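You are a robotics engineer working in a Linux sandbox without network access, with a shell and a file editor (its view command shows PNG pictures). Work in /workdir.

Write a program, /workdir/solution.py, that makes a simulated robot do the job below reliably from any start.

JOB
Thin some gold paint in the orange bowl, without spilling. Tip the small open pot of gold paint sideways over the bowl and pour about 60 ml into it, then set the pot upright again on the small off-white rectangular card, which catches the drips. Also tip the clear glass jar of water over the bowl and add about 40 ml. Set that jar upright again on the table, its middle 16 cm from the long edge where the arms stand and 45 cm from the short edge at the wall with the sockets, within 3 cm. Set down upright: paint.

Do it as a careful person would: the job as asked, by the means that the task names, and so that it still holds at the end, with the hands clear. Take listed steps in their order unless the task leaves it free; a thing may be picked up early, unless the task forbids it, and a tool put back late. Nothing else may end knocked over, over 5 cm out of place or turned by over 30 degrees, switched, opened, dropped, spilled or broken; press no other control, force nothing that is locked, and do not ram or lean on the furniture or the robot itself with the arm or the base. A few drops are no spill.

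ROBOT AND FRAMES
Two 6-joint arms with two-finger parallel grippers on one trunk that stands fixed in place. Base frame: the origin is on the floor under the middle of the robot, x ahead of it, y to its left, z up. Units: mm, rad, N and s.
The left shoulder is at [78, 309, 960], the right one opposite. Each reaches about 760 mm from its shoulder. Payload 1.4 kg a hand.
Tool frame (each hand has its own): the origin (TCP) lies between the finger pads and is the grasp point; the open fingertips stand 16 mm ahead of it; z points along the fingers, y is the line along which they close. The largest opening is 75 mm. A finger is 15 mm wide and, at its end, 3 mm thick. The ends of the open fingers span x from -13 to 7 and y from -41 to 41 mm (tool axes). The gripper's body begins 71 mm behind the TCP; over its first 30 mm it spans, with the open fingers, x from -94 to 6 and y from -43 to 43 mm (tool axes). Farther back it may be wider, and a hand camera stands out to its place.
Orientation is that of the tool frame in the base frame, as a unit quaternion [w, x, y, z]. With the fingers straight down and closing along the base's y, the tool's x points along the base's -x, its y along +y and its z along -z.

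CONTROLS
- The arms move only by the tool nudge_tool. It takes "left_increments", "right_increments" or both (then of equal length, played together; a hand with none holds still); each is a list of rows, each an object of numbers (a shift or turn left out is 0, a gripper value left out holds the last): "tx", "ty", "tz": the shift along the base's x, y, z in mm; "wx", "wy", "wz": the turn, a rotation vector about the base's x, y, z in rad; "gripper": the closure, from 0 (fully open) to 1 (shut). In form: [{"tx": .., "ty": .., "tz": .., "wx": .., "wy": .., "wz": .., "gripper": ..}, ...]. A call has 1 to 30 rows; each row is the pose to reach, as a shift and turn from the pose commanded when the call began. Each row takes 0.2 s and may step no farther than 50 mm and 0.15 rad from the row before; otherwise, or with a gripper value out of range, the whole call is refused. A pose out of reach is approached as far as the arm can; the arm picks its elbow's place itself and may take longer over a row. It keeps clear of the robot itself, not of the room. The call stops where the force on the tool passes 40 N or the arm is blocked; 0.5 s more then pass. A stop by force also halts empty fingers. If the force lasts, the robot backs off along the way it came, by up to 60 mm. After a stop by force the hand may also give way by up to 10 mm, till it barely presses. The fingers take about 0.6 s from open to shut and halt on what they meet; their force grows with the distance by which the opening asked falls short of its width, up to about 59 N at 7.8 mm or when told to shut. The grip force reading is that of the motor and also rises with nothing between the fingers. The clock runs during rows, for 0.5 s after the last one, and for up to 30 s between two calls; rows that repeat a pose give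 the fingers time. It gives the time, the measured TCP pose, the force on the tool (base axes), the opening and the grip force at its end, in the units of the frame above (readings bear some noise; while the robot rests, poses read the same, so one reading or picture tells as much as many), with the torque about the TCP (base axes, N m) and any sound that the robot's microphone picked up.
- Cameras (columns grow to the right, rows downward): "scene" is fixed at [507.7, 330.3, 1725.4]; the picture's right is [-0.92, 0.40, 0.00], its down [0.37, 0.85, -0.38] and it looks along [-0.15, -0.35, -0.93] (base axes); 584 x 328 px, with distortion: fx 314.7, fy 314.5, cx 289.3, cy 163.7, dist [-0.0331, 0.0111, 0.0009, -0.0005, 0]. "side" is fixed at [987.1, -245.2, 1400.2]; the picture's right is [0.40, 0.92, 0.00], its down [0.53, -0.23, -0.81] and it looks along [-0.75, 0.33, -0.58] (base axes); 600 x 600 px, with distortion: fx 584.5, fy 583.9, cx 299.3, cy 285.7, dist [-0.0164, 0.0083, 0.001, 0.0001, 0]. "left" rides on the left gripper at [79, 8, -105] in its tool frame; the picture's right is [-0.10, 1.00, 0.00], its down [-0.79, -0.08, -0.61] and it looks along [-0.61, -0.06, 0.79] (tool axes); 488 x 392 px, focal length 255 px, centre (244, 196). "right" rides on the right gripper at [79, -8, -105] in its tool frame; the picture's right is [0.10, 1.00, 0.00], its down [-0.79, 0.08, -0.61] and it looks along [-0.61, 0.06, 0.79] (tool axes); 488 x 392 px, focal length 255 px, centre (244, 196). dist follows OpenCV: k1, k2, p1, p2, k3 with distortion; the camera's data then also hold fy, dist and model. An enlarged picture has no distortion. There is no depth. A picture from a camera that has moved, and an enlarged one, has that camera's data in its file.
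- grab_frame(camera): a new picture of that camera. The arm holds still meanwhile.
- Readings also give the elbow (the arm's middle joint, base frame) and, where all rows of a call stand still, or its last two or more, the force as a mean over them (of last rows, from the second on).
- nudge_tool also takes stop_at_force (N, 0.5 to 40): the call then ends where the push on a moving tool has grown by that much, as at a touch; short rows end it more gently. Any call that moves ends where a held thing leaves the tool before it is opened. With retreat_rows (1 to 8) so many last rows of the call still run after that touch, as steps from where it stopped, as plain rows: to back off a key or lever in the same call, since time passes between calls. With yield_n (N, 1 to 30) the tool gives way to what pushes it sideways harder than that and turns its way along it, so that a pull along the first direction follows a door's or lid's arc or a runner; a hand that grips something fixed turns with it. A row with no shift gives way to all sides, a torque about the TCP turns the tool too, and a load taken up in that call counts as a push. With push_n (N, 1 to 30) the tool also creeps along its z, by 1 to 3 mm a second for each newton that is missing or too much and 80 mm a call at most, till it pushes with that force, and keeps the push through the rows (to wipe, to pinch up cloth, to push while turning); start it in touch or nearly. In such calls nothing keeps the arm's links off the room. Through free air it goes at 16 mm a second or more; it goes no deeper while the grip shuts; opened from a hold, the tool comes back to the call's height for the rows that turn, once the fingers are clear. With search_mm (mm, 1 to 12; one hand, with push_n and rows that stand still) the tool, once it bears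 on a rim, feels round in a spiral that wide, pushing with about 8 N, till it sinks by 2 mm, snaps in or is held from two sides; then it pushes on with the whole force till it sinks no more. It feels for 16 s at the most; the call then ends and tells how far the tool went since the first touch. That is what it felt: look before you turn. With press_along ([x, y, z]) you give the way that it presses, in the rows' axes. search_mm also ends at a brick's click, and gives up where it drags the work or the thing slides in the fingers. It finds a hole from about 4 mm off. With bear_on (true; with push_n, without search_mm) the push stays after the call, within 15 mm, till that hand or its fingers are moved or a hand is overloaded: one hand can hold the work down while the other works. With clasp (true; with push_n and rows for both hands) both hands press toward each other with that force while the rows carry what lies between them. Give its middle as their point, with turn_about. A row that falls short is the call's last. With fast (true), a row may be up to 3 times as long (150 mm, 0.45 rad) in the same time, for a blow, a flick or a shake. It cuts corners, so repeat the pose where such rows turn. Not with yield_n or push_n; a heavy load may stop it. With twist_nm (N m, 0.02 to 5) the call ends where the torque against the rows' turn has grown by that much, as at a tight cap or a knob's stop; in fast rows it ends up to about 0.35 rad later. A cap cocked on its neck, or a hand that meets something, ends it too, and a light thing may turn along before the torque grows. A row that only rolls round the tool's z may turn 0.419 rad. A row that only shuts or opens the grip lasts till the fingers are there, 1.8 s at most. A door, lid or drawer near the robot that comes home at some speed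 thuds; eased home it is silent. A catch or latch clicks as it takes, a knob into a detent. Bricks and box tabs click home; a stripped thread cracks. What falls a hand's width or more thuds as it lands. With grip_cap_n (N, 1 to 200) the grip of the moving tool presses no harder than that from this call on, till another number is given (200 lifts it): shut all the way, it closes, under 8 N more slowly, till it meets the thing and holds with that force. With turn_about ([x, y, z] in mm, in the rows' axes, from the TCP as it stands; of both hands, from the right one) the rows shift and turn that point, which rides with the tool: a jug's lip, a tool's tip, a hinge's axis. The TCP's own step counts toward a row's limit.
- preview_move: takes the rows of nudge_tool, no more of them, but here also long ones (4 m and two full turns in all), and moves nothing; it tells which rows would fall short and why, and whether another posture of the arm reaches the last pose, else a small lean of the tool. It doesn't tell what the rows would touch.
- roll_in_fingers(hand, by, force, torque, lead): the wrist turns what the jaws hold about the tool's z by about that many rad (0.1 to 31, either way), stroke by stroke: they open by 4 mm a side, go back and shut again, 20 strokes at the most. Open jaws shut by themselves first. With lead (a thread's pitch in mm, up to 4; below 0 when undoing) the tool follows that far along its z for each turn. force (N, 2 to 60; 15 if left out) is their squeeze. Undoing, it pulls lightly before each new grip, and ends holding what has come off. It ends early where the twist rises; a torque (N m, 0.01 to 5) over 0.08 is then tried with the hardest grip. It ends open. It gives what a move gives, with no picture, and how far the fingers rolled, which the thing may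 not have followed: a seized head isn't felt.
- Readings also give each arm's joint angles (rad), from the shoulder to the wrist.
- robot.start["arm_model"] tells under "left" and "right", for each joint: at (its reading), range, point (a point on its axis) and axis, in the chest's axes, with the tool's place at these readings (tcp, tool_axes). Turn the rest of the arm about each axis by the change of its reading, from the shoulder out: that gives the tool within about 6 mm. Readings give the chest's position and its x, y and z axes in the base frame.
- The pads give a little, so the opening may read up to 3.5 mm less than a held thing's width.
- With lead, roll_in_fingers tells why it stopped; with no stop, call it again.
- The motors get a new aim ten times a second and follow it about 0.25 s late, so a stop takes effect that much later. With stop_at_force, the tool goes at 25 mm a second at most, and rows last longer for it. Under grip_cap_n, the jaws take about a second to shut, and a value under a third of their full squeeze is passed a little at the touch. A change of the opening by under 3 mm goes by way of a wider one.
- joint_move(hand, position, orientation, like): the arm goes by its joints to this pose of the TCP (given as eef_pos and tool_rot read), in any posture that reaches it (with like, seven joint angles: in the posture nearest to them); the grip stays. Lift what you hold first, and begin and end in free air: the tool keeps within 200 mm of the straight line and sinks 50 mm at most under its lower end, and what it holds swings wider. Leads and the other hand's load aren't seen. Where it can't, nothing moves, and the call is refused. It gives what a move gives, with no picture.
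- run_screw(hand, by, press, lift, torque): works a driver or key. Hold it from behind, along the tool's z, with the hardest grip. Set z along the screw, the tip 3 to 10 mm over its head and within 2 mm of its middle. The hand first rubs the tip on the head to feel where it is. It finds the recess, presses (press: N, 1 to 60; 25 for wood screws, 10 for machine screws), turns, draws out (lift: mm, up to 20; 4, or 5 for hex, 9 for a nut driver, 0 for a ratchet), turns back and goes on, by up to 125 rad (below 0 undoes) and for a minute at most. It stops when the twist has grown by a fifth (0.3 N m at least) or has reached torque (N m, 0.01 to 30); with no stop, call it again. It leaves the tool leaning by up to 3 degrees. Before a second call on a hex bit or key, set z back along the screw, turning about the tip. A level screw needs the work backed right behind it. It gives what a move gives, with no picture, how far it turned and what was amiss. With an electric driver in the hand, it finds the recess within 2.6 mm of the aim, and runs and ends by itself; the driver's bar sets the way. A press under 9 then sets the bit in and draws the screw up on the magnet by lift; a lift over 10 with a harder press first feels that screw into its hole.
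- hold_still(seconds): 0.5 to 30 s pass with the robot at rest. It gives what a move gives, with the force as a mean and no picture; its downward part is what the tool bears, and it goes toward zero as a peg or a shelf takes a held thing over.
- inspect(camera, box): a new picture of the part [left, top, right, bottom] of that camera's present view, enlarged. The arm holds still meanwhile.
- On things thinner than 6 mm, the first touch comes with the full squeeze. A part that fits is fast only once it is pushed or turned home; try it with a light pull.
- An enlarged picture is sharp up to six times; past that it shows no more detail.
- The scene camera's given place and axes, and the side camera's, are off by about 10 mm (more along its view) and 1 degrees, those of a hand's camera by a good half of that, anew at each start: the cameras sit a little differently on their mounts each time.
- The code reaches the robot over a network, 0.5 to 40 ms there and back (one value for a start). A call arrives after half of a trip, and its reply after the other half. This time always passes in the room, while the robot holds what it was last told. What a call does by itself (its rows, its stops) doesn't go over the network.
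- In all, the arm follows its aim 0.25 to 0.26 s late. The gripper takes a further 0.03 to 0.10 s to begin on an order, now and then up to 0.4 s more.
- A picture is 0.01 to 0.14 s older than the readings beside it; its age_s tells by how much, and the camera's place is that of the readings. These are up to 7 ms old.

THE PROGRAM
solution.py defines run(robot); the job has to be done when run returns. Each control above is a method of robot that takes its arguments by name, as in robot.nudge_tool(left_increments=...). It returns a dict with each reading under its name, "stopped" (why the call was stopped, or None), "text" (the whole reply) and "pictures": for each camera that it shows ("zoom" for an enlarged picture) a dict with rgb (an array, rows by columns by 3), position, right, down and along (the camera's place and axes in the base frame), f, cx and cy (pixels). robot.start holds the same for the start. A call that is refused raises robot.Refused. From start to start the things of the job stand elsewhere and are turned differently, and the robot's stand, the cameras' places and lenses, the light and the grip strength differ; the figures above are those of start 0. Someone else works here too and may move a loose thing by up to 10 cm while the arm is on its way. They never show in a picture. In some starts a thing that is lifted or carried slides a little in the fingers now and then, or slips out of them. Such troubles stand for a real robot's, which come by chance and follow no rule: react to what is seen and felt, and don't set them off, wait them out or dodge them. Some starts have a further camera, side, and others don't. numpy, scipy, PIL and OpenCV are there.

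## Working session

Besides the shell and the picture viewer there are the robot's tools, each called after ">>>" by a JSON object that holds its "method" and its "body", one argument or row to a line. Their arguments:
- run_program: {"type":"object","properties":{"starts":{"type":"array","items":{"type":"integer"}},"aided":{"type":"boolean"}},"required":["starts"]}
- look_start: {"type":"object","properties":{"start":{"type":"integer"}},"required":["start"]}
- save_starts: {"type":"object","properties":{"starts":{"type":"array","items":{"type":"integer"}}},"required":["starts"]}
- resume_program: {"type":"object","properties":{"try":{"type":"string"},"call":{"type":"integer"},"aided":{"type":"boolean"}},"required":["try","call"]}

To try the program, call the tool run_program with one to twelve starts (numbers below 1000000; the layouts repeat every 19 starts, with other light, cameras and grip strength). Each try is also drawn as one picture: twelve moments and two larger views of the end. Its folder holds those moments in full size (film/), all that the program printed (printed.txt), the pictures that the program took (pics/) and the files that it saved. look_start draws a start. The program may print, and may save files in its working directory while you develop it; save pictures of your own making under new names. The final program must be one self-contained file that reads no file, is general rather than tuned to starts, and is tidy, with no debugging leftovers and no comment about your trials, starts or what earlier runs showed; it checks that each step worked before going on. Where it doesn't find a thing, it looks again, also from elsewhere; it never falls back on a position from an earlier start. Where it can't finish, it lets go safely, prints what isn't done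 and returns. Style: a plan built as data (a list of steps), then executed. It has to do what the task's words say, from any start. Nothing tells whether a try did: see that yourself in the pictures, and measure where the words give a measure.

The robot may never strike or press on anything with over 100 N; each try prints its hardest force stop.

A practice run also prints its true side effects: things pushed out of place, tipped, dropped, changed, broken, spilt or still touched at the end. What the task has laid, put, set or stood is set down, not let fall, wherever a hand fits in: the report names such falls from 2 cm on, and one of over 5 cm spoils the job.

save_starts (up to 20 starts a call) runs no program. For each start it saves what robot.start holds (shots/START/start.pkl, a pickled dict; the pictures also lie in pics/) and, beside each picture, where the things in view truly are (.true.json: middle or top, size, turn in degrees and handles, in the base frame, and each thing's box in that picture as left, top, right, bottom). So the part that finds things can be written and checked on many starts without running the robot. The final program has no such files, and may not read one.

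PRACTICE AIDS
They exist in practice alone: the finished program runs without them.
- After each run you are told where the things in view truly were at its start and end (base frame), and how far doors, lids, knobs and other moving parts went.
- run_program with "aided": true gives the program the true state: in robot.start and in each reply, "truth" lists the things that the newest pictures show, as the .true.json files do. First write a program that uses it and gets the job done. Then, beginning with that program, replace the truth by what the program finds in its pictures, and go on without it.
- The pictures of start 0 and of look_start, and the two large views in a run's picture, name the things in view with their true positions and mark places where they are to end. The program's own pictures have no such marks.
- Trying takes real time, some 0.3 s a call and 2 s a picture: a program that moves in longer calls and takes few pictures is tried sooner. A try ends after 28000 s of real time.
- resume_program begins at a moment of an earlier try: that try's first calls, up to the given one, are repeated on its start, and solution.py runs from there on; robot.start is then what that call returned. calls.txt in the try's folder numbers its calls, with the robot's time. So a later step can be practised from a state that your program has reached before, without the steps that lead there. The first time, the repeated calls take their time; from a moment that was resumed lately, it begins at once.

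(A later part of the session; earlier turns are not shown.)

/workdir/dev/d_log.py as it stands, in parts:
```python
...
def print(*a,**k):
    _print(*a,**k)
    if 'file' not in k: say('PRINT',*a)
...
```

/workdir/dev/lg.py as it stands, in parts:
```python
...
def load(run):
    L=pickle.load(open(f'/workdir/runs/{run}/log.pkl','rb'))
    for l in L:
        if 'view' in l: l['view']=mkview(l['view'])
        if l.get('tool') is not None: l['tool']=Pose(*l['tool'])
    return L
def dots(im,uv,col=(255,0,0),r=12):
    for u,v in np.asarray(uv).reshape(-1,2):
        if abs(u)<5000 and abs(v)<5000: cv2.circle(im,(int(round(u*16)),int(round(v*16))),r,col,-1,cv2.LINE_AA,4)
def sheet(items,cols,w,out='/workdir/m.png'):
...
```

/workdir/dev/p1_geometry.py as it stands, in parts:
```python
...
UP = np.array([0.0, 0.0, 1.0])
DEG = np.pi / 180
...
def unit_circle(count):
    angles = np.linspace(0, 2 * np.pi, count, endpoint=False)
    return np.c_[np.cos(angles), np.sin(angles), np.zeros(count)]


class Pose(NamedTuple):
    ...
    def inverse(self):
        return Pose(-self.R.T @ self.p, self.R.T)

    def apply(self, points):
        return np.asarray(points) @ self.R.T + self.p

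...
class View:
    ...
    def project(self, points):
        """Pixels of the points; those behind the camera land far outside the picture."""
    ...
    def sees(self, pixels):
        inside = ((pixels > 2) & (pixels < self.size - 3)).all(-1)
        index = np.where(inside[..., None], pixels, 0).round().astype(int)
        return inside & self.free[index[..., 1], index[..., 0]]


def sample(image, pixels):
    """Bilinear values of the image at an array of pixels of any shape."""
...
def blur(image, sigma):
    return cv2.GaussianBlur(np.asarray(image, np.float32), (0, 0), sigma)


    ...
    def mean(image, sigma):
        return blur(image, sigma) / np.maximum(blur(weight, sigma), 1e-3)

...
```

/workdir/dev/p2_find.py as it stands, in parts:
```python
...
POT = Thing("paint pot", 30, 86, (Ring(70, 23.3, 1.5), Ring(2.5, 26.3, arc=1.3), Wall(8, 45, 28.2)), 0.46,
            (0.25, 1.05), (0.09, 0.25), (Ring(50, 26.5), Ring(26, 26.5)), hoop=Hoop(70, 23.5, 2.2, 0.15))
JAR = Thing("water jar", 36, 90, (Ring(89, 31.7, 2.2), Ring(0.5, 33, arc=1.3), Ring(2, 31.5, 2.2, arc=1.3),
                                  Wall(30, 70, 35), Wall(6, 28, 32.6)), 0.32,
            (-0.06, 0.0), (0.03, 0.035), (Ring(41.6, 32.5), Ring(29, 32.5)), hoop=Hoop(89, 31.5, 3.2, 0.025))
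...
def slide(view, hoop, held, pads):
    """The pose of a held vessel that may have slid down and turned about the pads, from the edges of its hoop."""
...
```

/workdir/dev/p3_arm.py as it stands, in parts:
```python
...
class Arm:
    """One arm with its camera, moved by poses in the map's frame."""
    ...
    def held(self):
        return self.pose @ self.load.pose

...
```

```bash
cd /workdir; sed -n '/ 185.4 /,$p' runs/017_start43/log.txt | cut -c1-230
```

```text
 509 185.4   grip 1.0 69.4 56.0 [ 346.9 -321.3  792.4]
 512 185.4 look 29 pick_up>check_hold 9 True gap 69.4 ves [ 346.8 -321.4  795.1] 0.0 [([355.0, -317.0, 795.0], 0)]
 516 185.4   SLIDE drop -0.4 turn 0.0 tilt 0.0 z 795.5
 519 188.2   move r 4 [ 347. -320.  793.] err [-0.3  0.2 -0.9] lat -0.1 [ 0.2  0.3 -0. ] F [-0.9, -1.0, -3.6] 69.4
 525 190.3   move r 8 [ 343. -321.  866.] err [-5.  -1.  -5.6] lat -4.6 [-0.2  1.3 -0.1] F [0.6, -0.6, -5.3] 69.4
 528 190.3 look 31 pick_up>check_hold 10 True gap 69.4 ves [ 342.6 -321.7  868.9] 1.4 [([351.0, -317.0, 866.0], 3)]
 533 190.3   SLIDE drop 1.8 turn 3.5 tilt 2.9 z 867.1
 556 195.8 STOPPED nudge_tool stopped in row 10 (right hand): the held thing left the tool; the commanded pose is now the measured one "0.0\nright_grasp_force: 41.5\nright_joint angles: [0.702, 0.147, 0.0, 2.199, 0.243, 2.164, 0.7
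 556 195.8 PRINT Trouble in the step 'pour 40 ml of water into the bowl': the right arm stopped short: stopped in row 10 (right hand): the held thing left the tool; the commanded pose is now the measured one.
 556 195.8 RECOVER
 571 199.2   move r 4 [ 376. -115.  884.] err [0.3 0.3 0.2] lat 0.3 [ 0.1 -0.1  0. ] F [0.0, 0.3, -0.4] 0.0
 573 200.8   grip 0.0 74.8 0.0 [ 376.  -115.   884.2]
 578 203.6   move r 11 [ 321. -106.  931.] err [-1.8 -1.6 -5.7] lat -2.2 [-0.5  0.8  0.4] F [0.4, -0.8, -3.0] 74.8
 583 206.7   move r 12 [ 315. -142.  939.] err [-1.6 -0.2 -0.6] lat 0.6 [-0.1 -0.3  0. ] F [-3.1, -1.8, -1.5] 74.8
 586 206.7 look 33 pour>pick_up>locate>look_down 11 True gap 74.8
 587 206.7   fit spot ['water jar'] 21 [22.  -7.8  0. ] 0.57
 587 206.7   fit spot ['water jar'] 12 [2.2 0.5 0. ] 0.6
 587 206.7   fit spot ['water jar'] 12 [-9.9  5.8  0. ] -0.01
 587 206.7   fit spot ['water jar'] 12 [-13.4   6.8   0. ] 0.17
 587 206.7   fit spot ['water jar'] 12 [12.6  4.3  0. ] 0.27
 587 206.7   azimuth 68 radial 28
 597 213.4   move r 16 [ 377. -171.  848.] err [0.2 0.  4.8] lat 0.1 [-0.3 -0.6 -0.3] F [-0.4, -0.6, 1.7] 74.8
 602 213.4 look 34 pour>pick_up 12 True gap 74.8
 602 213.4   fit glimpse ['water jar'] 21 [-0.8 -2.4  0. ] 0.58
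 607 217.2   move r 6 [ 381. -154.  828.] err [-3.4 -0.5  0.6] lat 2.9 [-0.   0.1  0.1] F [-3.3, -0.5, 0.5] 74.8
 610 217.2 look 35 pour>pick_up 13 True gap 74.8
 610 217.2   fit glimpse ['water jar'] 21 [-1.8 -3.5  0. ] 0.66
 614 220.3   move r 5 [ 389. -140.  813.] err [-1.4 -1.   0.4] lat 0.9 [-0.   0.1 -0. ] F [-3.6, -1.5, 1.4] 74.8
 617 220.3 look 36 pour>pick_up 14 True gap 74.8
 617 220.3   fit glimpse ['water jar'] 21 [-1.2 -3.   0. ] 0.74
 622 223.7   move r 6 [ 398. -119.  794.] err [ 0.5 -0.1  0.1] lat -0.5 [ 0.   0.2 -0.2] F [-2.1, -0.9, 2.2] 74.8
 625 225.0   grip 1.0 70.6 56.1 [ 399.2 -118.9  794.5]
 628 225.0 look 37 pour>pick_up>check_hold 15 True gap 70.6 ves [ 398.8 -120.1  794.7] 0.0 [([405.0, -117.0, 795.0], 0)]
 632 225.0   SLIDE drop -1.8 turn -0.5 tilt 0.5 z 796.5
 635 227.6   move r 4 [ 399. -119.  795.] err [1.3 0.1 0.7] lat -1.1 [ 0.1 -0.1 -0.2] F [2.2, 0.7, -4.1] 70.6
 640 229.8   move r 8 [ 393. -122.  864.] err [-5.5 -3.2 -8.4] lat 3.4 [-0.7  1.1 -0.1] F [2.8, 1.1, -5.9] 70.6
 643 229.8 look 39 pour>pick_up>check_hold 16 True gap 70.6 ves [ 392.6 -122.4  865.8] 1.3 [([398.0, -119.0, 864.0], 1)]
 648 229.8   SLIDE drop -0.0 turn -0.0 tilt 1.3 z 865.8
 654 234.1   move r 8 [ 497. -104.  873.] err [-3.7 -0.1  0.9] lat 3.4 [-0.7  0.1 -0.7] F [-5.7, -0.8, -2.9] 70.6
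 657 234.1 look 41 pour>gauge>check_hold 17 True gap 70.6 ves [ 495.9 -103.7  875.2] 0.7 [([501.0, -99.0, 873.0], 0)]
 661 234.1   SLIDE drop 0.2 turn -0.0 tilt 0.7 z 875.0
 661 234.1   fit spot ['bowl'] 21 [3.7 0.  0. ] 0.65
 662 234.1   fit spot ['bowl'] 12 [-6.3 10.7  0. ] 0.4
 662 234.1   fit spot ['bowl'] 12 [ -1.3 -10.    0. ] 0.49
 662 234.1   fit spot ['bowl'] 12 [ 8.6 -3.9  0. ] 0.56
 662 234.1   fit spot ['bowl'] 12 [5.6 9.2 0. ] 0.49
 662 234.1   fit glimpse ['bowl'] 21 [3.7 0.  0. ] 0.65
 662 234.1   CONTENT 62.3
 662 234.1   stance [47.8 45. ] radial 36
 668 238.6   move r 6 [429. -46. 867.] err [-3.7 -0.5 -6.2] lat 2.1 [-0.9  1.3  0.1] F [3.5, 1.5, -3.5] 70.6
 683 242.0   move r 14 [432. -69. 881.] err [-0.9  0.8  4. ] lat -0.9 [ 1.7 -0.1 -0.1] F [-6.1, -7.1, -3.1] 70.6
 687 242.0 look 43 pour>let_flow>aim_at_bowl>check_hold 18 True gap 70.6 ves [431.6 -68.4 882.7] 43.4 [([436.0, -65.0, 882.0], 43)]
 697 242.0   SLIDE drop -0.0 turn -0.0 tilt 43.4 z 882.7
 697 242.0   fit spot ['bowl'] 21 [-5.6  0.6  0. ] 0.97
 713 245.2   move r 6 [428. -69. 874.] err [0.7 1.1 0.9] lat -0.6 [ 0.9 -0.1  0.1] F [-2.7, -4.2, -2.2] 70.6
 739 247.1   move r 7 [427. -67. 862.] err [-0.2  1.5 -1.1] lat 1.2 [0.9 0.2 0.1] F [-5.4, -9.9, -2.4] 70.5
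 823 251.7   move r 7 [428. -66. 897.] err [ 0.8  2.8 -5.7] lat 3.6 [-0.8  0.2  0.2] F [3.9, 3.4, -2.9] 70.5
 847 257.2   move r 12 [429. -66. 866.] err [ 0.3 -1.  -6.9] lat -1.2 [-1.7  0.8 -0.1] F [4.2, 3.5, -3.3] 70.5
 853 260.7   POURED water jar asked 69.1 got 69.1
 858 262.7   move r 6 [ 451. -132.  867.] err [ 1.9 -0.9 -5.1] lat -1.9 [-1.4  0.7 -0.5] F [4.4, 1.3, -2.1] 70.1
 861 262.7 look 45 pour>gauge>check_hold 19 True gap 70.1 ves [ 450.7 -133.4  869.4] 1.6 [([454.0, -130.0, 868.0], 1)]
 866 262.7   SLIDE drop -0.6 turn -0.5 tilt 2.1 z 870.0
 866 262.7   fit spot ['bowl'] 21 [13.5  5.7  0. ] 0.54
 866 262.7   fit spot ['bowl'] 12 [13.8 13.2  0. ] 0.55
 866 262.7   fit spot ['bowl'] 12 [-12.2  -8.8   0. ] 0.59
 866 262.7   fit spot ['bowl'] 12 [0.7 6.3 0. ] 0.51
 866 262.7   fit spot ['bowl'] 12 [-7.3  5.4  0. ] 0.45
 866 262.7   fit glimpse ['bowl'] 21 [13.5  5.7  0. ] 0.54
 866 262.7 PRINT Trouble in the step 'pour 40 ml of water into the bowl': the bowl seems to have been moved.
 866 262.7 RECOVER
 875 267.4   move r 3 [ 448. -133.  866.] err [-2.3 -0.4 -5.1] lat 0.8 [-0.9  1.4 -0. ] F [0.1, 0.8, -3.4] 70.1
 875 267.4 HUNT bowl
 883 270.6   move r 12 [ 432. -376.  938.] err [-0.3  0.5 -3.6] lat 0.4 [0.1 0.6 0.6] F [1.8, -0.4, -3.7] 69.1
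 926 270.6 note {'card': array([435.6, 295.4]), 'paint pot': array([437.4, 294.7]), 'bowl': array([427. , -29.7])}
 969 296.9   move r 13 [ 367. -115.  872.] err [-2.2  0.2  0.1] lat -0.3 [0.4 0.5 0.4] F [-2.5, -4.4, -2.9] 69.1
 973 296.9 look 48 pour>gauge>check_hold 20 True gap 69.1 ves [ 366.8 -114.8  875.2] 0.6 [([368.0, -109.0, 873.0], 1)]
 978 296.9   SLIDE drop -0.6 turn 0.0 tilt 0.6 z 875.8
 978 296.9   fit spot ['bowl'] 21 [ 0.9 -2.4  0. ] 0.59
 978 296.9   fit spot ['bowl'] 12 [-9.6  2.2  0. ] 0.31
 978 296.9   fit spot ['bowl'] 12 [ 8.6 -1.7  0. ] 0.42
 978 296.9   fit spot ['bowl'] 12 [11.4  1.7  0. ] 0.57
 978 296.9   fit spot ['bowl'] 12 [-2.2  3.2  0. ] 0.54
 978 296.9   fit glimpse ['bowl'] 21 [ 0.9 -2.4  0. ] 0.59
 978 296.9   CONTENT 98.7
 978 296.9 PRINT The bowl's level shows about 36 ml from the water jar.
 978 296.9   azimuth 17 radial 9
 987 303.0   move r 14 [ 422. -240.  823.] err [-1.2  0.8  1.3] lat 1.2 [-0.2  0.3 -0.2] F [0.6, 0.0, 0.8] 69.1
 990 303.0 look 50 set_down>check_hold 21 True gap 69.1 ves [ 421.7 -239.1  827.2] 0.1 [([423.0, -235.0, 825.0], 1)]
 994 303.0   SLIDE drop -4.4 turn -6.0 tilt 6.1 z 831.7
 998 306.5   move r 6 [ 423. -240.  800.] err [-0.6 -0.8  0.5] lat -0.6 [-0.   0.6 -0. ] F [0.4, -0.3, 0.1] 69.1
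1001 307.9   move r 4 [ 434. -238.  800.] err [10.   1.9 12.3] lat -0.5 [ 0.4 -2.9  0.2] F [0.1, -0.1, 3.3] 69.2
1004 309.3   move r 4 [ 433. -238.  800.] err [10.   1.8 11.9] lat -0.7 [ 0.4 -3.4  0.1] F [0.6, 0.4, 4.8] 69.2
1009 310.4   grip 0.0 75.0 0.1 [ 429.7 -239.2  796.1]
1017 313.2   move r 11 [ 372. -256.  837.] err [2.3 1.7 0.4] lat 1.0 [ 0.  -0.2 -0.3] F [2.8, 0.7, -2.4] 75.0
1023 317.8   move r 18 [ 366. -242.  945.] err [-0.4 -0.3  5.1] lat -0.2 [-0.  -0.4  0.2] F [2.5, 0.1, 2.8] 75.0
1027 317.8 look 52 set_down>locate>look_down 22 True gap 75.0
1027 317.8   fit spot ['water jar'] 21 [0.8 1.5 0. ] 0.64
1034 323.2   move r 12 [ 277. -452. 1015.] err [-0.3 -0.5 -4.8] lat -0.5 [0.3 0.7 0.1] F [1.3, 0.5, -2.2] 75.0
1034 323.2 PRINT Done.
1034 323.2 END [ 422.2 -240.5  750. ] scale 1.003 [ 0.   0.   0.   0.2 -0.3  0. ] {'card': array([435.6, 295.4]), 'paint pot': array([437.4, 294.7]), 'bowl': array([427. , -29.7]), 'water jar': array([ 434.9, -237. ])}
```

```bash
cd /workdir/dev; cat > t_a.py <<'E'
from lg import *
L=load('017_start43'); items=[]
for i in (41,45,48):
    l=L[i]; v=l['view']; im=v.rgb.copy()
    b=Pose(*l['places']['bowl']); dots(im,v.project(b.apply(58.3*unit_circle(40)+51*UP)),(0,0,255)); items.append((i,im))
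for i in (32,49,51):
    l=L[i]; items.append((i,l['view'].rgb.copy()))
sheet(items,3,560)
E
python3 t_a.py
```

```text
(no output)
```

View /workdir/m.png

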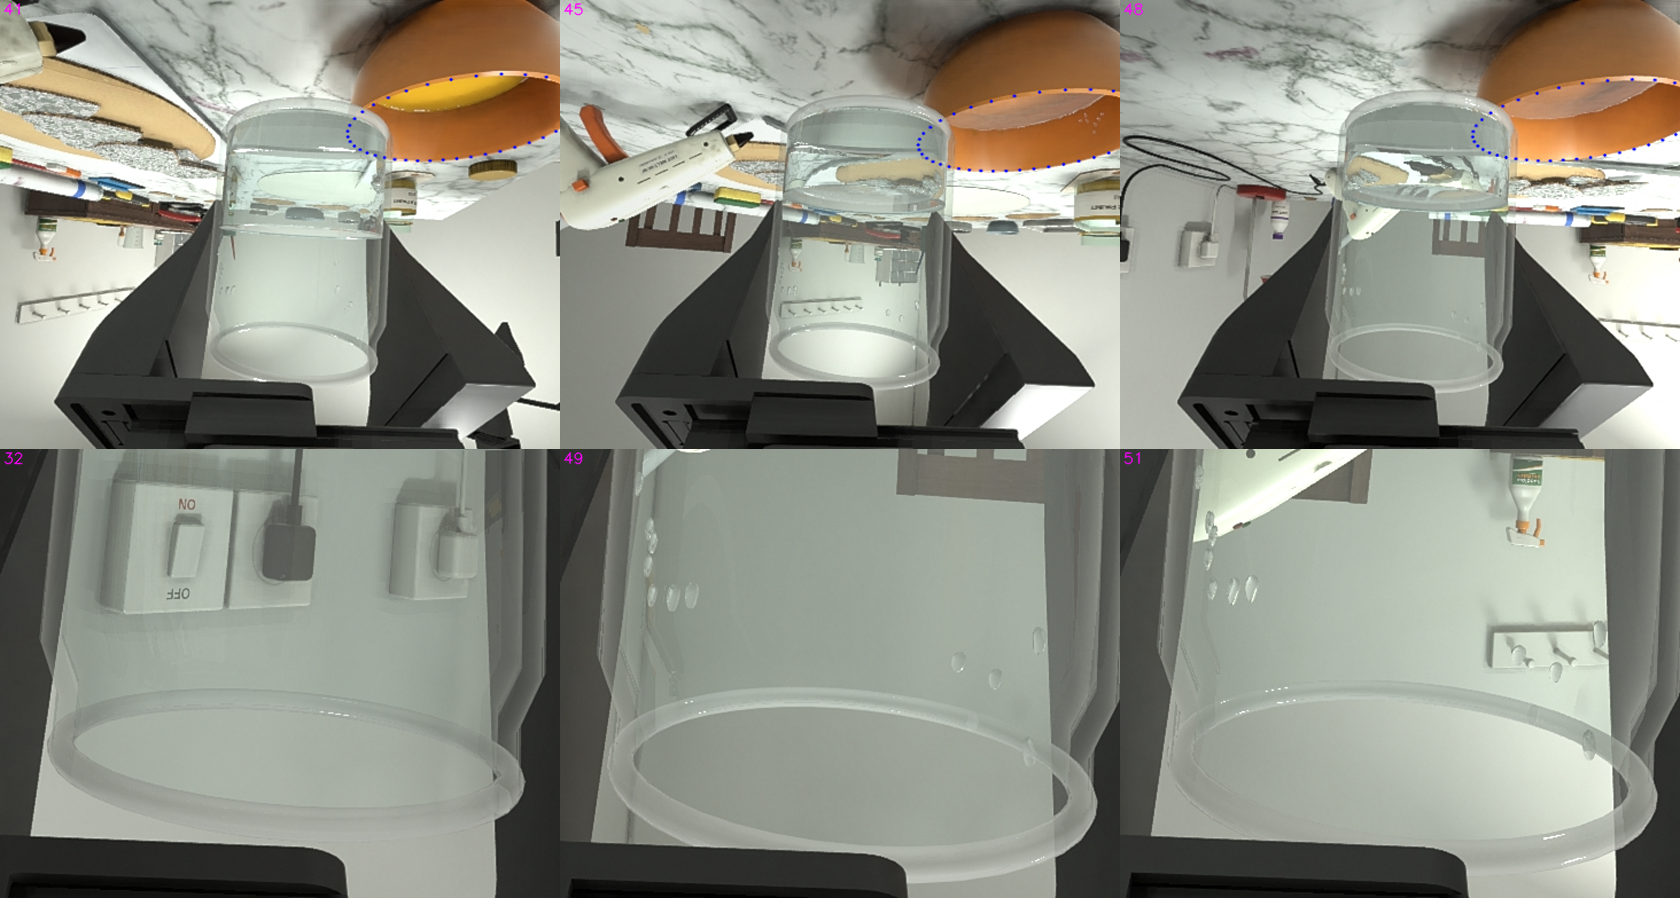

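```bash
cd /workdir/dev; cat > t_a.py <<'E'
from lg import *
L=load('017_start43'); items=[]
for i in (49,51):
    l=L[i]; v=l['view']; held=Pose(*l['load'][1]); hoop=JAR.hoop
    r=slide(v,hoop,held,held.inverse().p)
    im=v.rgb.copy()
    arcs = hoop.radius * np.array([point for point in unit_circle(44) if abs(point[0]) > 0.45])
    edges = np.vstack([arcs + (hoop.height + side * hoop.thickness / 2) * UP for side in (-1, 1)])
    dots(im,v.project(held.apply(edges)),(0,0,255),20); dots(im,v.project(r.apply(edges)),(255,0,0),20); items.append((i,im))
    steps = np.linalg.norm(np.gradient(blur(np.log(v.rgb + 12.0), 1.0), axis=0), axis=-1)
    items.append((i,(255*steps/(steps+hoop.contrast)).astype(np.uint8)))
    print(v.rgb.shape)
sheet(items,2,760)
E
python3 t_a.py
```

```text
(392, 488, 3)
(392, 488, 3)
```

View /workdir/m.png

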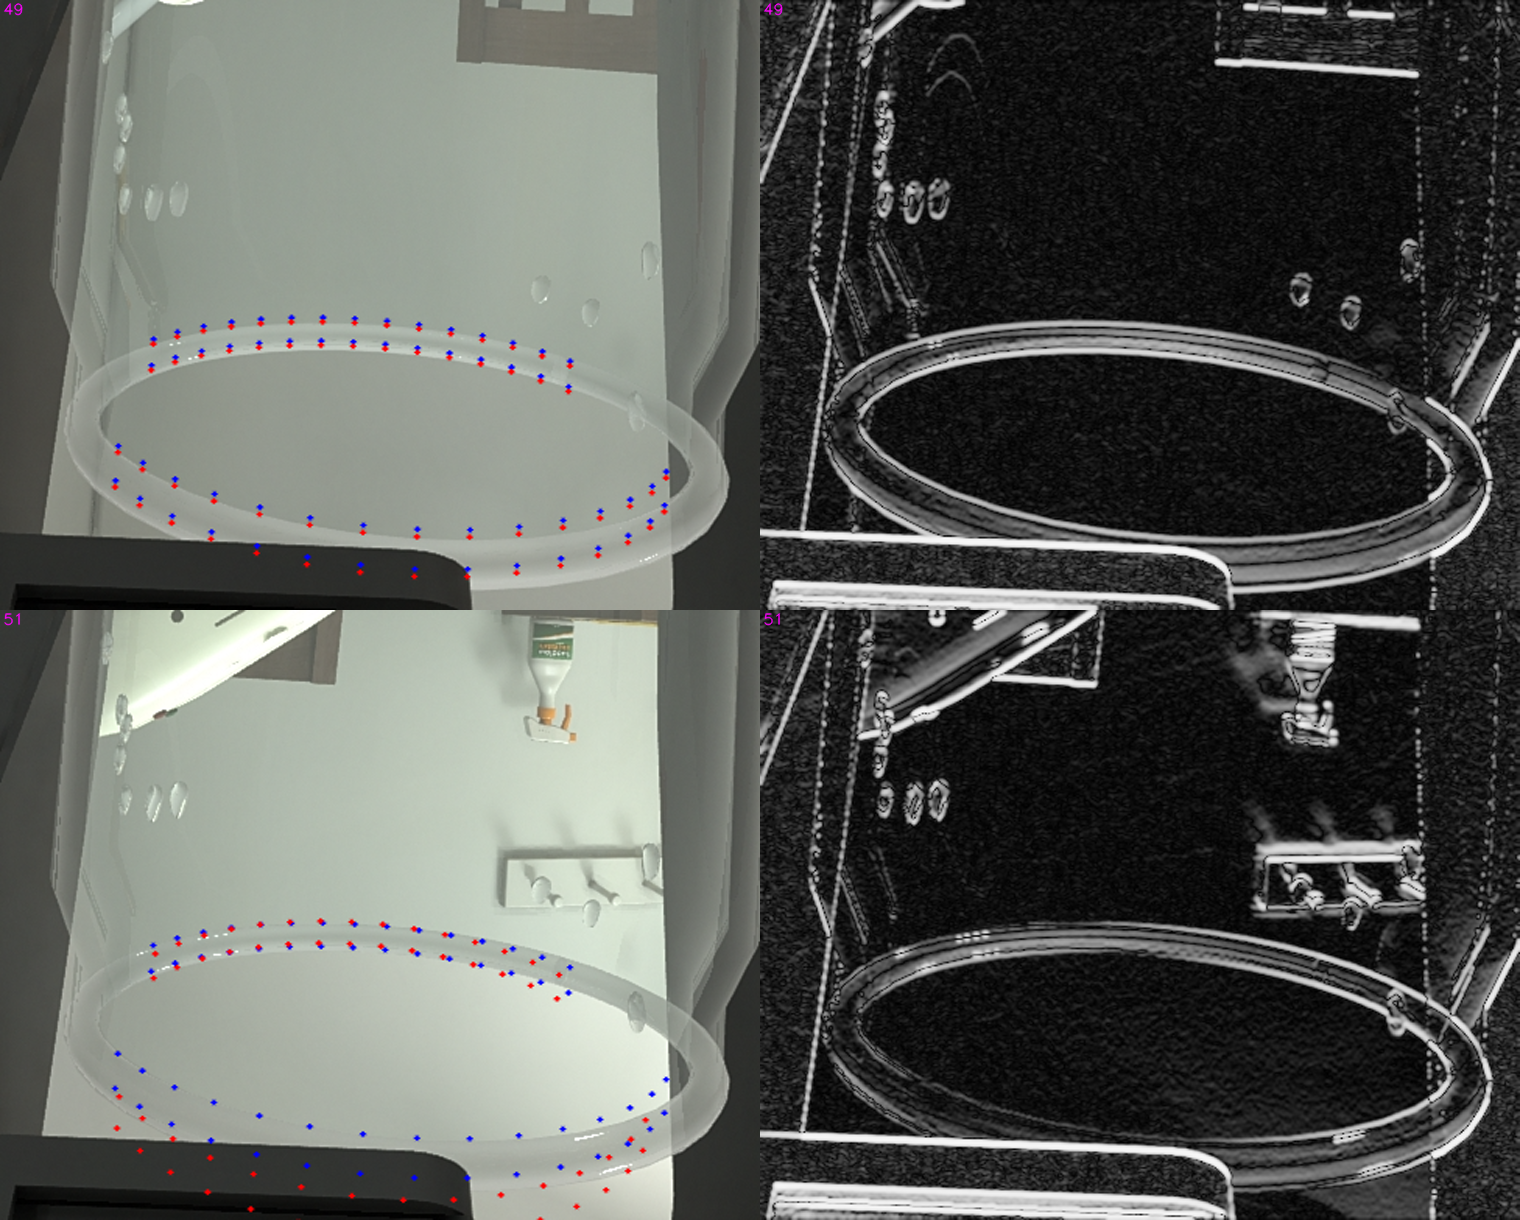

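```bash
cd /workdir/dev; cat > t_hoop7.py <<'E'
from lg import *
import sys,glob
def land(view,hoop,held,pads,mode):
    drops, turns = np.mgrid[-6:16:0.2, -8:13:0.5].reshape(2, -1)
    axes = Rotation.from_rotvec(np.outer(turns * DEG, [0, -1, 0])).as_matrix()
    shifts = pads - axes @ pads - drops[:, None] * UP
    arcs = hoop.radius * np.array([point for point in unit_circle(44 if mode<2 else 80) if abs(point[0]) > (0.45 if mode<3 else 0.3)])
    edges = np.vstack([arcs + (hoop.height + side * hoop.thickness / 2) * UP for side in (-1, 1)])
    pixels = view.project(held.apply(edges @ axes.transpose(0, 2, 1) + shifts[:, None]))
    steps = np.linalg.norm(np.gradient(blur(np.log(view.rgb + 12.0), 1.0), axis=0), axis=-1)
    if mode>=1:
        light=view.rgb.max(-1); steps[cv2.erode(light,np.ones((9,9)))<0.45*np.median(light)]=0
    S=sample(steps / (steps + hoop.contrast), pixels).mean(1) - 0.003 * np.hypot(drops, turns)
    b=S.argmax(); far=(abs(turns-turns[b])>2.4)
    f=np.where(far,S,-9).argmax()
    return drops[b],turns[b],S[b],S[b]-S[f],turns[f]
M={}
for f in sorted(glob.glob('../runs/017_*')):
    run=f.split('/')[-1]; L=load(run)
    for i,l in enumerate(L):
        if l['tag']=='rim':
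            th=JAR if l['load'][0]==JAR.name else POT; held=Pose(*l['load'][1])
            R=[land(l['view'],th.hoop,held,held.inverse().p,m) for m in range(4)]
            for m,r in enumerate(R): M.setdefault((th.name,m),[]).append(r[3])
            if max(abs(r[1]) for r in R)>1 or min(r[3] for r in R)<0.03: print(run[9:],i,th.name[0],' | '.join('%5.1f %4.1f s%.2f m%.3f %4.1f'%r for r in R))
for k,v in M.items(): print(k,np.percentile(v,[0,5,25,50]).round(3))
E
python3 t_hoop7.py
```

```text
41 10 p   0.6  0.5 s0.68 m0.143  3.0 |  -0.6  4.0 s0.39 m0.003  6.5 |  -1.8  6.5 s0.37 m0.010  4.0 |  -1.8  6.5 s0.34 m0.011  4.0
41 12 p   0.0  0.0 s0.70 m0.150  3.0 |  -2.4  6.0 s0.38 m0.033  3.5 |  -2.4  6.0 s0.36 m0.030  3.5 |  -2.4  6.0 s0.32 m0.024  3.5
41 14 p   0.0  0.0 s0.71 m0.148  3.0 |  -2.4  6.0 s0.38 m0.038  3.0 |  -2.4  6.0 s0.38 m0.037  3.0 |  -2.4  6.0 s0.34 m0.029  3.0
41 16 p   0.0  0.0 s0.72 m0.114  3.0 |  -2.8  7.5 s0.37 m0.010  3.5 |  -2.2  6.0 s0.35 m0.007  3.5 |  -1.2  3.5 s0.31 m0.001  6.0
41 18 p   0.0  0.0 s0.60 m0.095  3.0 |   0.0  0.0 s0.45 m0.030  3.5 |   0.0  0.0 s0.42 m0.001  3.5 |   0.0  0.0 s0.40 m0.014  3.5
41 20 p  -0.2  0.0 s0.65 m0.090  3.0 |  -1.4  3.5 s0.48 m0.025  0.5 |  -1.4  3.5 s0.47 m0.029  0.5 |  -1.4  3.5 s0.43 m0.020  0.5
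41 22 p   0.0  0.0 s0.66 m0.110  3.0 |  -1.0  3.0 s0.51 m0.020  0.0 |  -1.0  3.0 s0.49 m0.016  0.0 |  -1.0  3.0 s0.47 m0.022  0.0
43 10 p   0.0  0.0 s0.62 m0.091  2.5 |   0.0  0.0 s0.48 m0.030  2.5 |   0.0  0.0 s0.48 m0.063  2.5 |   0.0  0.0 s0.46 m0.079  2.5
43 12 p  -0.2  0.0 s0.59 m0.077  2.5 |  -1.2  7.0 s0.36 m0.006  4.5 |  -2.0  4.5 s0.35 m0.003  7.0 |  -1.2  7.0 s0.32 m0.009  4.5
43 14 p   0.2  0.0 s0.57 m0.062  2.5 |  -1.8  4.0 s0.30 m0.021  1.5 |  -1.8  4.0 s0.31 m0.020  7.0 |  -1.8  4.0 s0.28 m0.009  7.0
43 16 p   0.0  0.0 s0.56 m0.025  6.5 |  -1.4  6.5 s0.43 m0.005  1.5 |  -1.4  6.5 s0.44 m0.019  2.0 |  -1.4  6.5 s0.41 m0.015  1.5
43 18 p   0.0  0.0 s0.62 m0.078  6.5 |  -1.2  7.0 s0.39 m0.020  4.0 |  -1.2  7.0 s0.37 m0.006  4.0 |  -1.2  7.0 s0.35 m0.013  4.0
43 20 p   2.2  1.5 s0.59 m0.117  5.0 |   2.2  1.5 s0.58 m0.105  5.0 |   2.2  1.5 s0.57 m0.102  5.0 |   2.2  1.5 s0.54 m0.114  5.0
43 32 w   1.8  3.5 s0.36 m0.061  0.0 |   1.8  3.5 s0.36 m0.084  8.0 |   1.8  3.5 s0.37 m0.092  6.5 |   1.8  3.5 s0.36 m0.078  6.0
43 49 w  -0.6  0.0 s0.48 m0.034 -4.0 |  -0.6  0.0 s0.44 m0.028  3.5 |  -0.6  0.0 s0.44 m0.032  3.5 |  -0.6  0.0 s0.41 m0.038  3.5
43 51 w  -4.4 -6.0 s0.37 m0.012 -2.0 |   2.4  3.0 s0.31 m0.003 -1.0 |   1.6  2.0 s0.32 m0.004 -1.0 |   1.6  2.0 s0.32 m0.009 -1.0
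49 10 p   1.6  0.5 s0.68 m0.171 -2.5 |  -1.2  8.5 s0.31 m0.008 12.5 |  -1.2  8.5 s0.30 m0.015  5.5 |  -1.2  8.5 s0.28 m0.011  1.0
49 12 p   0.0  0.0 s0.67 m0.180 -3.0 |  14.8 -1.5 s0.30 m0.018  5.0 |  14.8 -1.5 s0.31 m0.048  5.0 |  14.8 -1.5 s0.30 m0.072  5.0
49 14 p   0.0  0.0 s0.65 m0.159 -3.0 |  -2.8  8.0 s0.28 m0.008  5.0 |  -2.8  8.0 s0.29 m0.016 -1.5 |  14.8 -1.5 s0.26 m0.010  8.0
49 16 p   0.2  0.0 s0.59 m0.108  7.5 |  -3.4  9.5 s0.40 m0.040  6.5 |  -3.4  9.5 s0.37 m0.018  7.0 |  -3.4  9.5 s0.33 m0.008  7.0
49 18 p  -0.2  0.0 s0.66 m0.153 -3.0 |  14.8 -1.5 s0.32 m0.042  1.5 |  14.8 -1.5 s0.32 m0.047  1.5 |  14.8 -1.5 s0.31 m0.070  1.5
49 20 p   0.8  3.0 s0.65 m0.054 10.5 |  -1.0  6.0 s0.14 m0.003  3.0 |   0.0  3.0 s0.13 m0.001  7.0 |   0.6  7.0 s0.13 m0.014  3.0
49 23 p   0.0  0.0 s0.65 m0.062  7.5 |   0.0  4.0 s0.19 m0.008  7.0 |   0.0  4.0 s0.18 m0.007  0.0 |   0.0  4.0 s0.16 m0.008  7.5
49 25 p   0.0  0.0 s0.62 m0.068  7.5 |  15.8 -2.0 s0.23 m0.001  4.0 |  15.8 -2.0 s0.23 m0.018  4.0 |  15.8 -2.0 s0.24 m0.020 -5.0
49 39 w  -0.2  0.5 s0.62 m0.057 -4.0 |   0.0  0.5 s0.57 m0.017  3.5 |   0.0  0.5 s0.57 m0.028  3.0 |   0.0  0.5 s0.56 m0.030  3.0
49 41 w   1.2  3.0 s0.66 m0.141 -0.5 |   1.2  3.0 s0.66 m0.139 -0.5 |   1.2  3.0 s0.63 m0.141 -1.0 |   1.2  3.0 s0.62 m0.168 -1.0
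54 12 p   0.0  0.0 s0.70 m0.178  3.5 |  -2.8  8.5 s0.34 m0.006  5.5 |  -3.0  8.5 s0.33 m0.002  5.5 |   0.0  0.0 s0.31 m0.007  5.5
54 14 p   0.0  0.0 s0.71 m0.195  3.5 |   0.0  0.0 s0.34 m0.002  8.5 |   0.0  0.0 s0.35 m0.016  8.5 |   0.0  0.0 s0.34 m0.043  8.5
54 16 p   0.0  0.0 s0.59 m0.119  3.0 |  -2.6  8.0 s0.41 m0.002  5.5 |  -2.6  8.0 s0.39 m0.009  5.5 |  -2.6  8.0 s0.36 m0.014  5.5
54 20 p   1.6  2.5 s0.61 m0.048  5.5 |   1.8  2.5 s0.54 m0.040  5.5 |   1.8  2.5 s0.53 m0.051  5.0 |   1.6  2.5 s0.50 m0.057 10.5
54 22 p  -0.4  4.5 s0.58 m0.044  2.0 |  -0.4  4.5 s0.56 m0.044  2.0 |  -0.4  4.5 s0.56 m0.063  2.0 |  -0.4  4.5 s0.54 m0.069  2.0
54 36 w   1.8  2.5 s0.60 m0.066  6.5 |   2.2  3.0 s0.55 m0.017  6.5 |   5.6  2.5 s0.53 m0.025  6.5 |   2.2  2.5 s0.53 m0.043  6.5
62 10 p  -0.4  0.5 s0.66 m0.162 -3.0 |  13.0  2.0 s0.36 m0.047 10.0 |  13.0  2.0 s0.36 m0.058 10.0 |  13.0  2.5 s0.35 m0.081  7.5
62 12 p   0.0  0.0 s0.67 m0.170 -3.5 |  13.4  1.5 s0.31 m0.040 -1.5 |  13.4  1.5 s0.32 m0.049 -1.5 |  13.4  1.5 s0.32 m0.071 -1.5
62 14 p   0.0  0.0 s0.67 m0.168 -3.5 |  15.6  1.5 s0.32 m0.034 -1.5 |  15.6  1.5 s0.32 m0.044 -1.5 |  15.6  1.5 s0.31 m0.066 -1.5
62 16 p  -0.2  0.0 s0.57 m0.114 -3.5 |  -3.6  9.5 s0.36 m0.027 12.5 |  -3.6  9.5 s0.37 m0.032 12.5 |  -3.6  9.5 s0.33 m0.014 12.5
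62 18 p   0.2  0.0 s0.66 m0.171 -3.5 |  15.8  1.5 s0.31 m0.022  9.5 |  15.8  1.5 s0.31 m0.034 11.0 |  13.8  1.5 s0.30 m0.058 -1.5
62 20 p  -0.2  0.0 s0.66 m0.164 -3.5 |  13.4  1.5 s0.34 m0.038 -1.5 |  13.4  1.5 s0.34 m0.049 -1.5 |  13.4  1.5 s0.34 m0.074 -1.5
62 22 p   0.0 -0.5 s0.64 m0.150 -3.5 |  13.4  1.5 s0.28 m0.027 11.0 |  13.4  1.5 s0.27 m0.020 11.0 |  13.6  1.5 s0.26 m0.051 11.0
72 10 p  -1.0  0.5 s0.67 m0.079  3.5 |  -3.0  6.0 s0.47 m0.003  0.5 |  -2.8  5.5 s0.45 m0.007  0.5 |  -1.0  0.5 s0.44 m0.021  5.5
72 16 p  -0.8  0.5 s0.64 m0.072  3.5 |  -3.0  6.0 s0.46 m0.004  0.5 |  -1.0  0.5 s0.46 m0.020  5.5 |  -1.0  0.5 s0.45 m0.043  5.5
72 18 p   0.0  0.0 s0.66 m0.072  3.0 |  -2.2  5.5 s0.47 m0.016  0.0 |  -0.2  0.0 s0.45 m0.005  5.0 |  -0.2  0.0 s0.44 m0.035  5.0
72 20 p   0.0  0.0 s0.65 m0.056  3.0 |  -2.0  5.0 s0.45 m0.045  2.0 |  -2.0  5.0 s0.44 m0.044  2.5 |  -2.0  5.0 s0.40 m0.014  0.0
72 22 p   0.0  0.0 s0.70 m0.081  3.0 |  -2.0  5.0 s0.47 m0.037  1.5 |  -2.0  5.0 s0.44 m0.030  1.5 |  -2.0  5.0 s0.39 m0.017  0.0
72 24 p   0.0  0.0 s0.59 m0.046  8.5 |   0.0  0.0 s0.48 m0.010  8.5 |   0.0  0.0 s0.48 m0.045  8.5 |   0.0  0.0 s0.46 m0.061  8.5
72 26 p  -0.2  0.0 s0.65 m0.074  9.0 |  -1.2  2.5 s0.53 m0.001  0.0 |  -0.2  0.0 s0.52 m0.007  3.0 |  -0.2  0.0 s0.49 m0.028  3.0
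72 29 p   0.0  0.0 s0.67 m0.083  9.0 |   0.0  0.0 s0.61 m0.039  3.0 |   0.0  0.0 s0.57 m0.019  2.5 |   0.0  0.0 s0.54 m0.035  2.5
72 51 w   0.0  0.0 s0.61 m0.083  4.0 |   0.0  0.0 s0.51 m0.029  7.5 |   0.0  0.0 s0.50 m0.009  4.0 |   0.0  0.0 s0.50 m0.028  2.5
72 53 w   0.4  1.5 s0.52 m0.055 -2.5 |   1.0  2.0 s0.46 m0.013  5.5 |   1.0  2.0 s0.47 m0.046  5.5 |   1.0  2.0 s0.47 m0.060  5.5
('paint pot', 0) [0.025 0.047 0.074 0.11 ]
('paint pot', 1) [0.001 0.002 0.008 0.025]
('paint pot', 2) [0.001 0.002 0.01  0.02 ]
('paint pot', 3) [0.001 0.008 0.014 0.028]
('water jar', 0) [0.012 0.045 0.061 0.082]
('water jar', 1) [0.003 0.017 0.054 0.097]
('water jar', 2) [0.004 0.024 0.063 0.093]
('water jar', 3) [0.009 0.03  0.07  0.092]
```

```bash
cd /workdir/dev; cat > t_hoop7.py <<'E'
from lg import *
import sys,glob
drops, turns = np.mgrid[-6:16:0.2, -8:13:0.5].reshape(2, -1)
def land(view,hoop,held,pads,mode):
    axes = Rotation.from_rotvec(np.outer(turns * DEG, [0, -1, 0])).as_matrix()
    shifts = pads - axes @ pads - drops[:, None] * UP
    arcs = hoop.radius * np.array([point for point in unit_circle(44) if abs(point[0]) > 0.45])
    edges = np.vstack([arcs + (hoop.height + side * hoop.thickness / 2) * UP for side in (-1, 1)])
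    pixels = view.project(held.apply(edges @ axes.transpose(0, 2, 1) + shifts[:, None]))
    sh=blur(np.log(view.rgb + 12.0), 1.0)
    steps = np.linalg.norm(np.gradient(sh, axis=0), axis=-1)
    V=sample(steps / (steps + hoop.contrast), pixels)
    hidden=np.zeros(view.free.shape,np.uint8)
    cv2.fillConvexPoly(hidden, cv2.convexHull(view.project(Arm.RAIL).round().astype(np.int32)), 1)
    v=copy.copy(view); v.free=hidden==0; shown=v.sees(pixels)
    if mode==0: S=V.mean(1)
    if mode==1: S=(V*shown).sum(1)/shown.sum(1)
    if mode==2: S=(V*shown).mean(1)
    if mode==3:
        W=np.where(shown,V,0).reshape(len(V),2,-1); S=np.sqrt(W[:,0]*W[:,1]).mean(1)
    if mode==4:
        W=V.reshape(len(V),2,-1); S=np.sqrt(W[:,0]*W[:,1]).mean(1)
    if mode==5:
        W=V.reshape(len(V),2,-1); S=W.min(1).mean(1)
    return S- 0.003 * np.hypot(drops, turns),hidden
M={}; N=6
for f in sorted(glob.glob('../runs/017_*')):
    run=f.split('/')[-1]; L=load(run)
    for i,l in enumerate(L):
        if l['tag']=='rim':
            th=JAR if l['load'][0]==JAR.name else POT; held=Pose(*l['load'][1])
            R=[land(l['view'],th.hoop,held,held.inverse().p,m)[0] for m in range(N)]
            b=R[0].argmax(); d0,t0=(0,0) if (run[9:],i)==('43',51) else (drops[b],turns[b])
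            near=(abs(turns-t0)<1.1)&(abs(drops-d0)<1.1); far=(abs(turns-t0)>2.1)|(abs(drops-d0)>2.5)
            mg=[S[near].max()-S[far].max() for S in R]
            for m,r in enumerate(mg): M.setdefault((th.name,m),[]).append(r)
            if min(mg)<0.025: print(run[9:],i,th.name[0],'%.1f %.1f:'%(d0,t0),' | '.join('%5.1f %4.1f m%6.3f'%(drops[S.argmax()],turns[S.argmax()],m) for S,m in zip(R,mg)))
for k,v in sorted(M.items()): print(k,np.percentile(v,[0,5,25,50]).round(3))
E
python3 t_hoop7.py
```

```text
41 36 w -0.2 -0.5:  -0.2 -0.5 m 0.088 |  -0.2  0.0 m 0.016 |  14.8 -5.0 m-0.117 |  15.8 -8.0 m-0.124 |  -0.2  0.0 m 0.109 |  -0.2 -0.5 m 0.126
41 38 w 0.2 0.0:   0.2  0.0 m 0.067 |  -0.8 -1.5 m-0.005 |   7.0 10.5 m-0.048 |   8.0 12.5 m-0.030 |   0.2  0.0 m 0.105 |   0.2  0.0 m 0.105
43 16 p 0.0 0.0:   0.0  0.0 m 0.025 |   0.0  0.0 m 0.025 |   0.0  0.0 m 0.025 |   0.0  0.0 m 0.031 |   0.0  0.0 m 0.031 |   0.0  0.0 m 0.022
43 30 w -0.4 0.0:  -0.4  0.0 m 0.060 |   0.0  0.5 m 0.048 |   6.4 10.5 m-0.015 |   6.4 10.5 m-0.012 |  -0.4  0.0 m 0.054 |  -0.4  0.0 m 0.035
43 32 w 1.8 3.5:   1.8  3.5 m 0.061 |   2.0  4.0 m 0.014 |   1.8  3.5 m 0.001 |   4.0  8.0 m-0.023 |   1.6  3.5 m 0.066 |   1.4  3.5 m 0.059
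43 38 w -1.8 -0.5:  -1.8 -0.5 m 0.133 |  -1.8 -0.5 m 0.069 |  -0.8  1.0 m 0.008 |  -0.8  1.0 m 0.012 |  -1.8 -0.5 m 0.124 |  -1.8 -0.5 m 0.076
43 40 w 0.0 0.0:   0.0  0.0 m 0.113 |   0.0  0.0 m 0.073 |   0.8  1.0 m 0.021 |   0.8  1.0 m 0.022 |   0.2  0.0 m 0.129 |   0.2  0.0 m 0.080
43 44 w 0.0 0.0:   0.0  0.0 m 0.071 |   0.8  1.5 m 0.009 |   5.2  8.5 m-0.088 |   5.2  8.5 m-0.099 |   0.0  0.5 m 0.053 |   0.2  0.5 m 0.035
43 46 w -0.6 -0.5:  -0.6 -0.5 m 0.082 |   0.0  0.5 m 0.013 |   0.8  2.0 m-0.012 |   0.8  2.0 m-0.008 |  -0.6 -0.5 m 0.076 |  -0.6 -0.5 m 0.041
43 49 w -0.6 0.0:  -0.6  0.0 m 0.034 |  -0.4  0.5 m 0.038 |   3.2  6.0 m-0.003 |   0.2  1.5 m-0.001 |  -0.6  0.0 m 0.039 |  -0.6  0.0 m 0.042
43 51 w 0.0 0.0:  -4.4 -6.0 m-0.030 |   1.0  1.0 m 0.033 |   1.0  1.0 m 0.006 |   1.6  2.0 m-0.002 |  -4.4 -6.0 m-0.023 |  -4.6 -6.0 m-0.012
49 39 w -0.2 0.5:  -0.2  0.5 m 0.057 |   0.2  1.0 m 0.022 |   6.8 12.0 m-0.145 |  12.6  0.5 m-0.160 |  -0.2  0.5 m 0.090 |  -0.2  0.0 m 0.081
49 41 w 1.2 3.0:   1.2  3.0 m 0.141 |   1.2  3.0 m 0.038 |   6.4 12.0 m-0.030 |   6.4 12.0 m-0.051 |   1.2  3.0 m 0.151 |   1.0  3.0 m 0.177
49 43 w 0.0 0.0:   0.0  0.0 m 0.112 |  -6.0 12.5 m   nan |   0.2  0.5 m 0.012 |   2.2  4.0 m-0.012 |   0.0  0.0 m 0.124 |   0.0  0.5 m 0.125
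54 30 w -0.6 -0.5:  -0.6 -0.5 m 0.076 |  -6.0  2.5 m   nan |   4.6  9.0 m-0.072 |   4.6  9.0 m-0.046 |  -0.6 -0.5 m 0.092 |  -0.6 -0.5 m 0.091
54 32 w 0.0 0.0:   0.0  0.0 m 0.057 |  -6.0  2.0 m   nan |   5.2  8.5 m-0.037 |   7.2 12.0 m-0.010 |   0.0  0.0 m 0.085 |   0.0  0.0 m 0.083
54 34 w 0.0 1.0:   0.0  1.0 m 0.121 |  -6.0  2.0 m   nan |   4.8  9.0 m-0.034 |   1.0  2.5 m 0.018 |  -0.2  0.5 m 0.158 |  -0.2  0.5 m 0.155
54 36 w 1.8 2.5:   1.8  2.5 m 0.066 |  -6.0  1.0 m   nan |   4.8  8.0 m-0.117 |   5.0  8.5 m-0.109 |   2.0  2.5 m 0.075 |   2.0  2.5 m 0.085
54 38 w 0.4 0.5:   0.4  0.5 m 0.057 |  -6.0  1.5 m   nan |   4.4  7.0 m-0.058 |   4.4  6.5 m-0.030 |   0.4  0.5 m 0.082 |   0.4  0.5 m 0.104
54 40 w 0.0 0.0:   0.0  0.0 m 0.067 |  -6.0  1.5 m   nan |  12.8  2.5 m-0.032 |   2.8  5.0 m-0.013 |   0.0  0.0 m 0.076 |   0.0  0.0 m 0.071
62 30 w -0.6 0.5:  -0.6  0.5 m 0.047 |  -6.0  7.5 m   nan |  10.2 -3.0 m-0.036 |  10.2 -3.0 m-0.006 |  -0.6  0.0 m 0.053 |  -0.6  0.0 m 0.073
62 32 w 0.0 0.0:   0.0  0.0 m 0.061 |  -6.0  6.0 m   nan |   0.6  0.0 m 0.008 |   0.2 -0.5 m 0.016 |   0.0  0.0 m 0.065 |   0.0  0.0 m 0.060
62 34 w -0.2 -0.5:  -0.2 -0.5 m 0.087 |  -6.0  6.0 m   nan |   0.2  0.0 m 0.025 |   0.2  0.0 m 0.043 |  -0.2 -0.5 m 0.114 |   0.0 -0.5 m 0.135
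62 36 w 0.2 0.0:   0.2  0.0 m 0.086 |  -6.0  6.0 m   nan |   5.8  9.0 m-0.059 |   5.6  8.5 m-0.023 |   0.2  0.0 m 0.121 |   0.2  0.0 m 0.122
62 38 w 0.0 0.0:   0.0  0.0 m 0.135 |  -6.0  6.5 m   nan |   7.4 12.0 m-0.029 |   0.6  1.0 m 0.019 |   0.0  0.0 m 0.182 |   0.0  0.0 m 0.176
62 40 w -0.2 0.0:  -0.2  0.0 m 0.045 |  -6.0  6.5 m   nan |   5.4  8.5 m-0.023 |  -0.6 -1.0 m 0.005 |   0.0  0.0 m 0.068 |   0.0  0.0 m 0.066
72 24 p 0.0 0.0:   0.0  0.0 m 0.046 |   0.0  0.0 m 0.046 |   0.0  0.0 m 0.046 |   0.0  0.0 m 0.026 |   0.0  0.0 m 0.026 |   0.0  0.0 m 0.020
72 39 w -0.4 0.0:  -0.4  0.0 m 0.134 |  -6.0  5.5 m   nan |   4.8  9.0 m-0.084 |   4.8  9.0 m-0.052 |  -0.4  0.0 m 0.173 |  -0.4  0.0 m 0.169
72 45 w -1.0 0.0:  -1.0  0.0 m 0.130 |  -6.0  4.5 m   nan |   5.8 11.0 m-0.066 |   5.8 11.0 m-0.011 |  -1.0  0.0 m 0.133 |  -1.4 -0.5 m 0.123
72 47 w 0.0 0.0:   0.0  0.0 m 0.115 |  -6.0  3.0 m   nan |   7.0 11.0 m-0.077 |   7.0 11.0 m-0.043 |   0.0  0.0 m 0.130 |   0.0  0.0 m 0.131
72 49 w -0.2 0.0:  -0.2  0.0 m 0.082 |  -6.0  3.0 m   nan |   7.8 11.0 m-0.123 |   7.8 11.0 m-0.092 |  -0.2  0.0 m 0.086 |  -0.2  0.0 m 0.068
72 51 w 0.0 0.0:   0.0  0.0 m 0.083 |  -6.0  2.5 m   nan |  14.0 -4.5 m-0.095 |  14.0 -4.5 m-0.076 |  -0.2 -0.5 m 0.077 |  -0.2 -0.5 m 0.064
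72 53 w 0.4 1.5:   0.4  1.5 m 0.055 |  -6.0  2.5 m   nan |   5.8 10.0 m-0.114 |   5.6 10.0 m-0.088 |   0.4  1.5 m 0.071 |   0.4  1.5 m 0.055
72 55 w -0.2 -0.5:  -0.2 -0.5 m 0.063 |  -6.0  1.5 m   nan |   5.2  8.5 m-0.039 |   5.2  8.5 m-0.002 |   0.0  0.0 m 0.087 |   0.2  0.0 m 0.084
('paint pot', 0) [0.025 0.047 0.074 0.11 ]
('paint pot', 1) [0.025 0.047 0.074 0.11 ]
('paint pot', 2) [0.025 0.047 0.074 0.11 ]
('paint pot', 3) [0.026 0.046 0.074 0.11 ]
('paint pot', 4) [0.026 0.046 0.074 0.11 ]
('paint pot', 5) [0.02  0.029 0.063 0.109]
('water jar', 0) [-0.03   0.045  0.061  0.082]
('water jar', 1) [nan nan nan nan]
('water jar', 2) [-0.145 -0.118 -0.067 -0.03 ]
('water jar', 3) [-0.16  -0.11  -0.044 -0.009]
('water jar', 4) [-0.023  0.052  0.076  0.101]
('water jar', 5) [-0.012  0.035  0.067  0.091]/workdir/dev/t_hoop7.py:17: RuntimeWarning: invalid value encountered in divide
  if mode==1: S=(V*shown).sum(1)/shown.sum(1)
```

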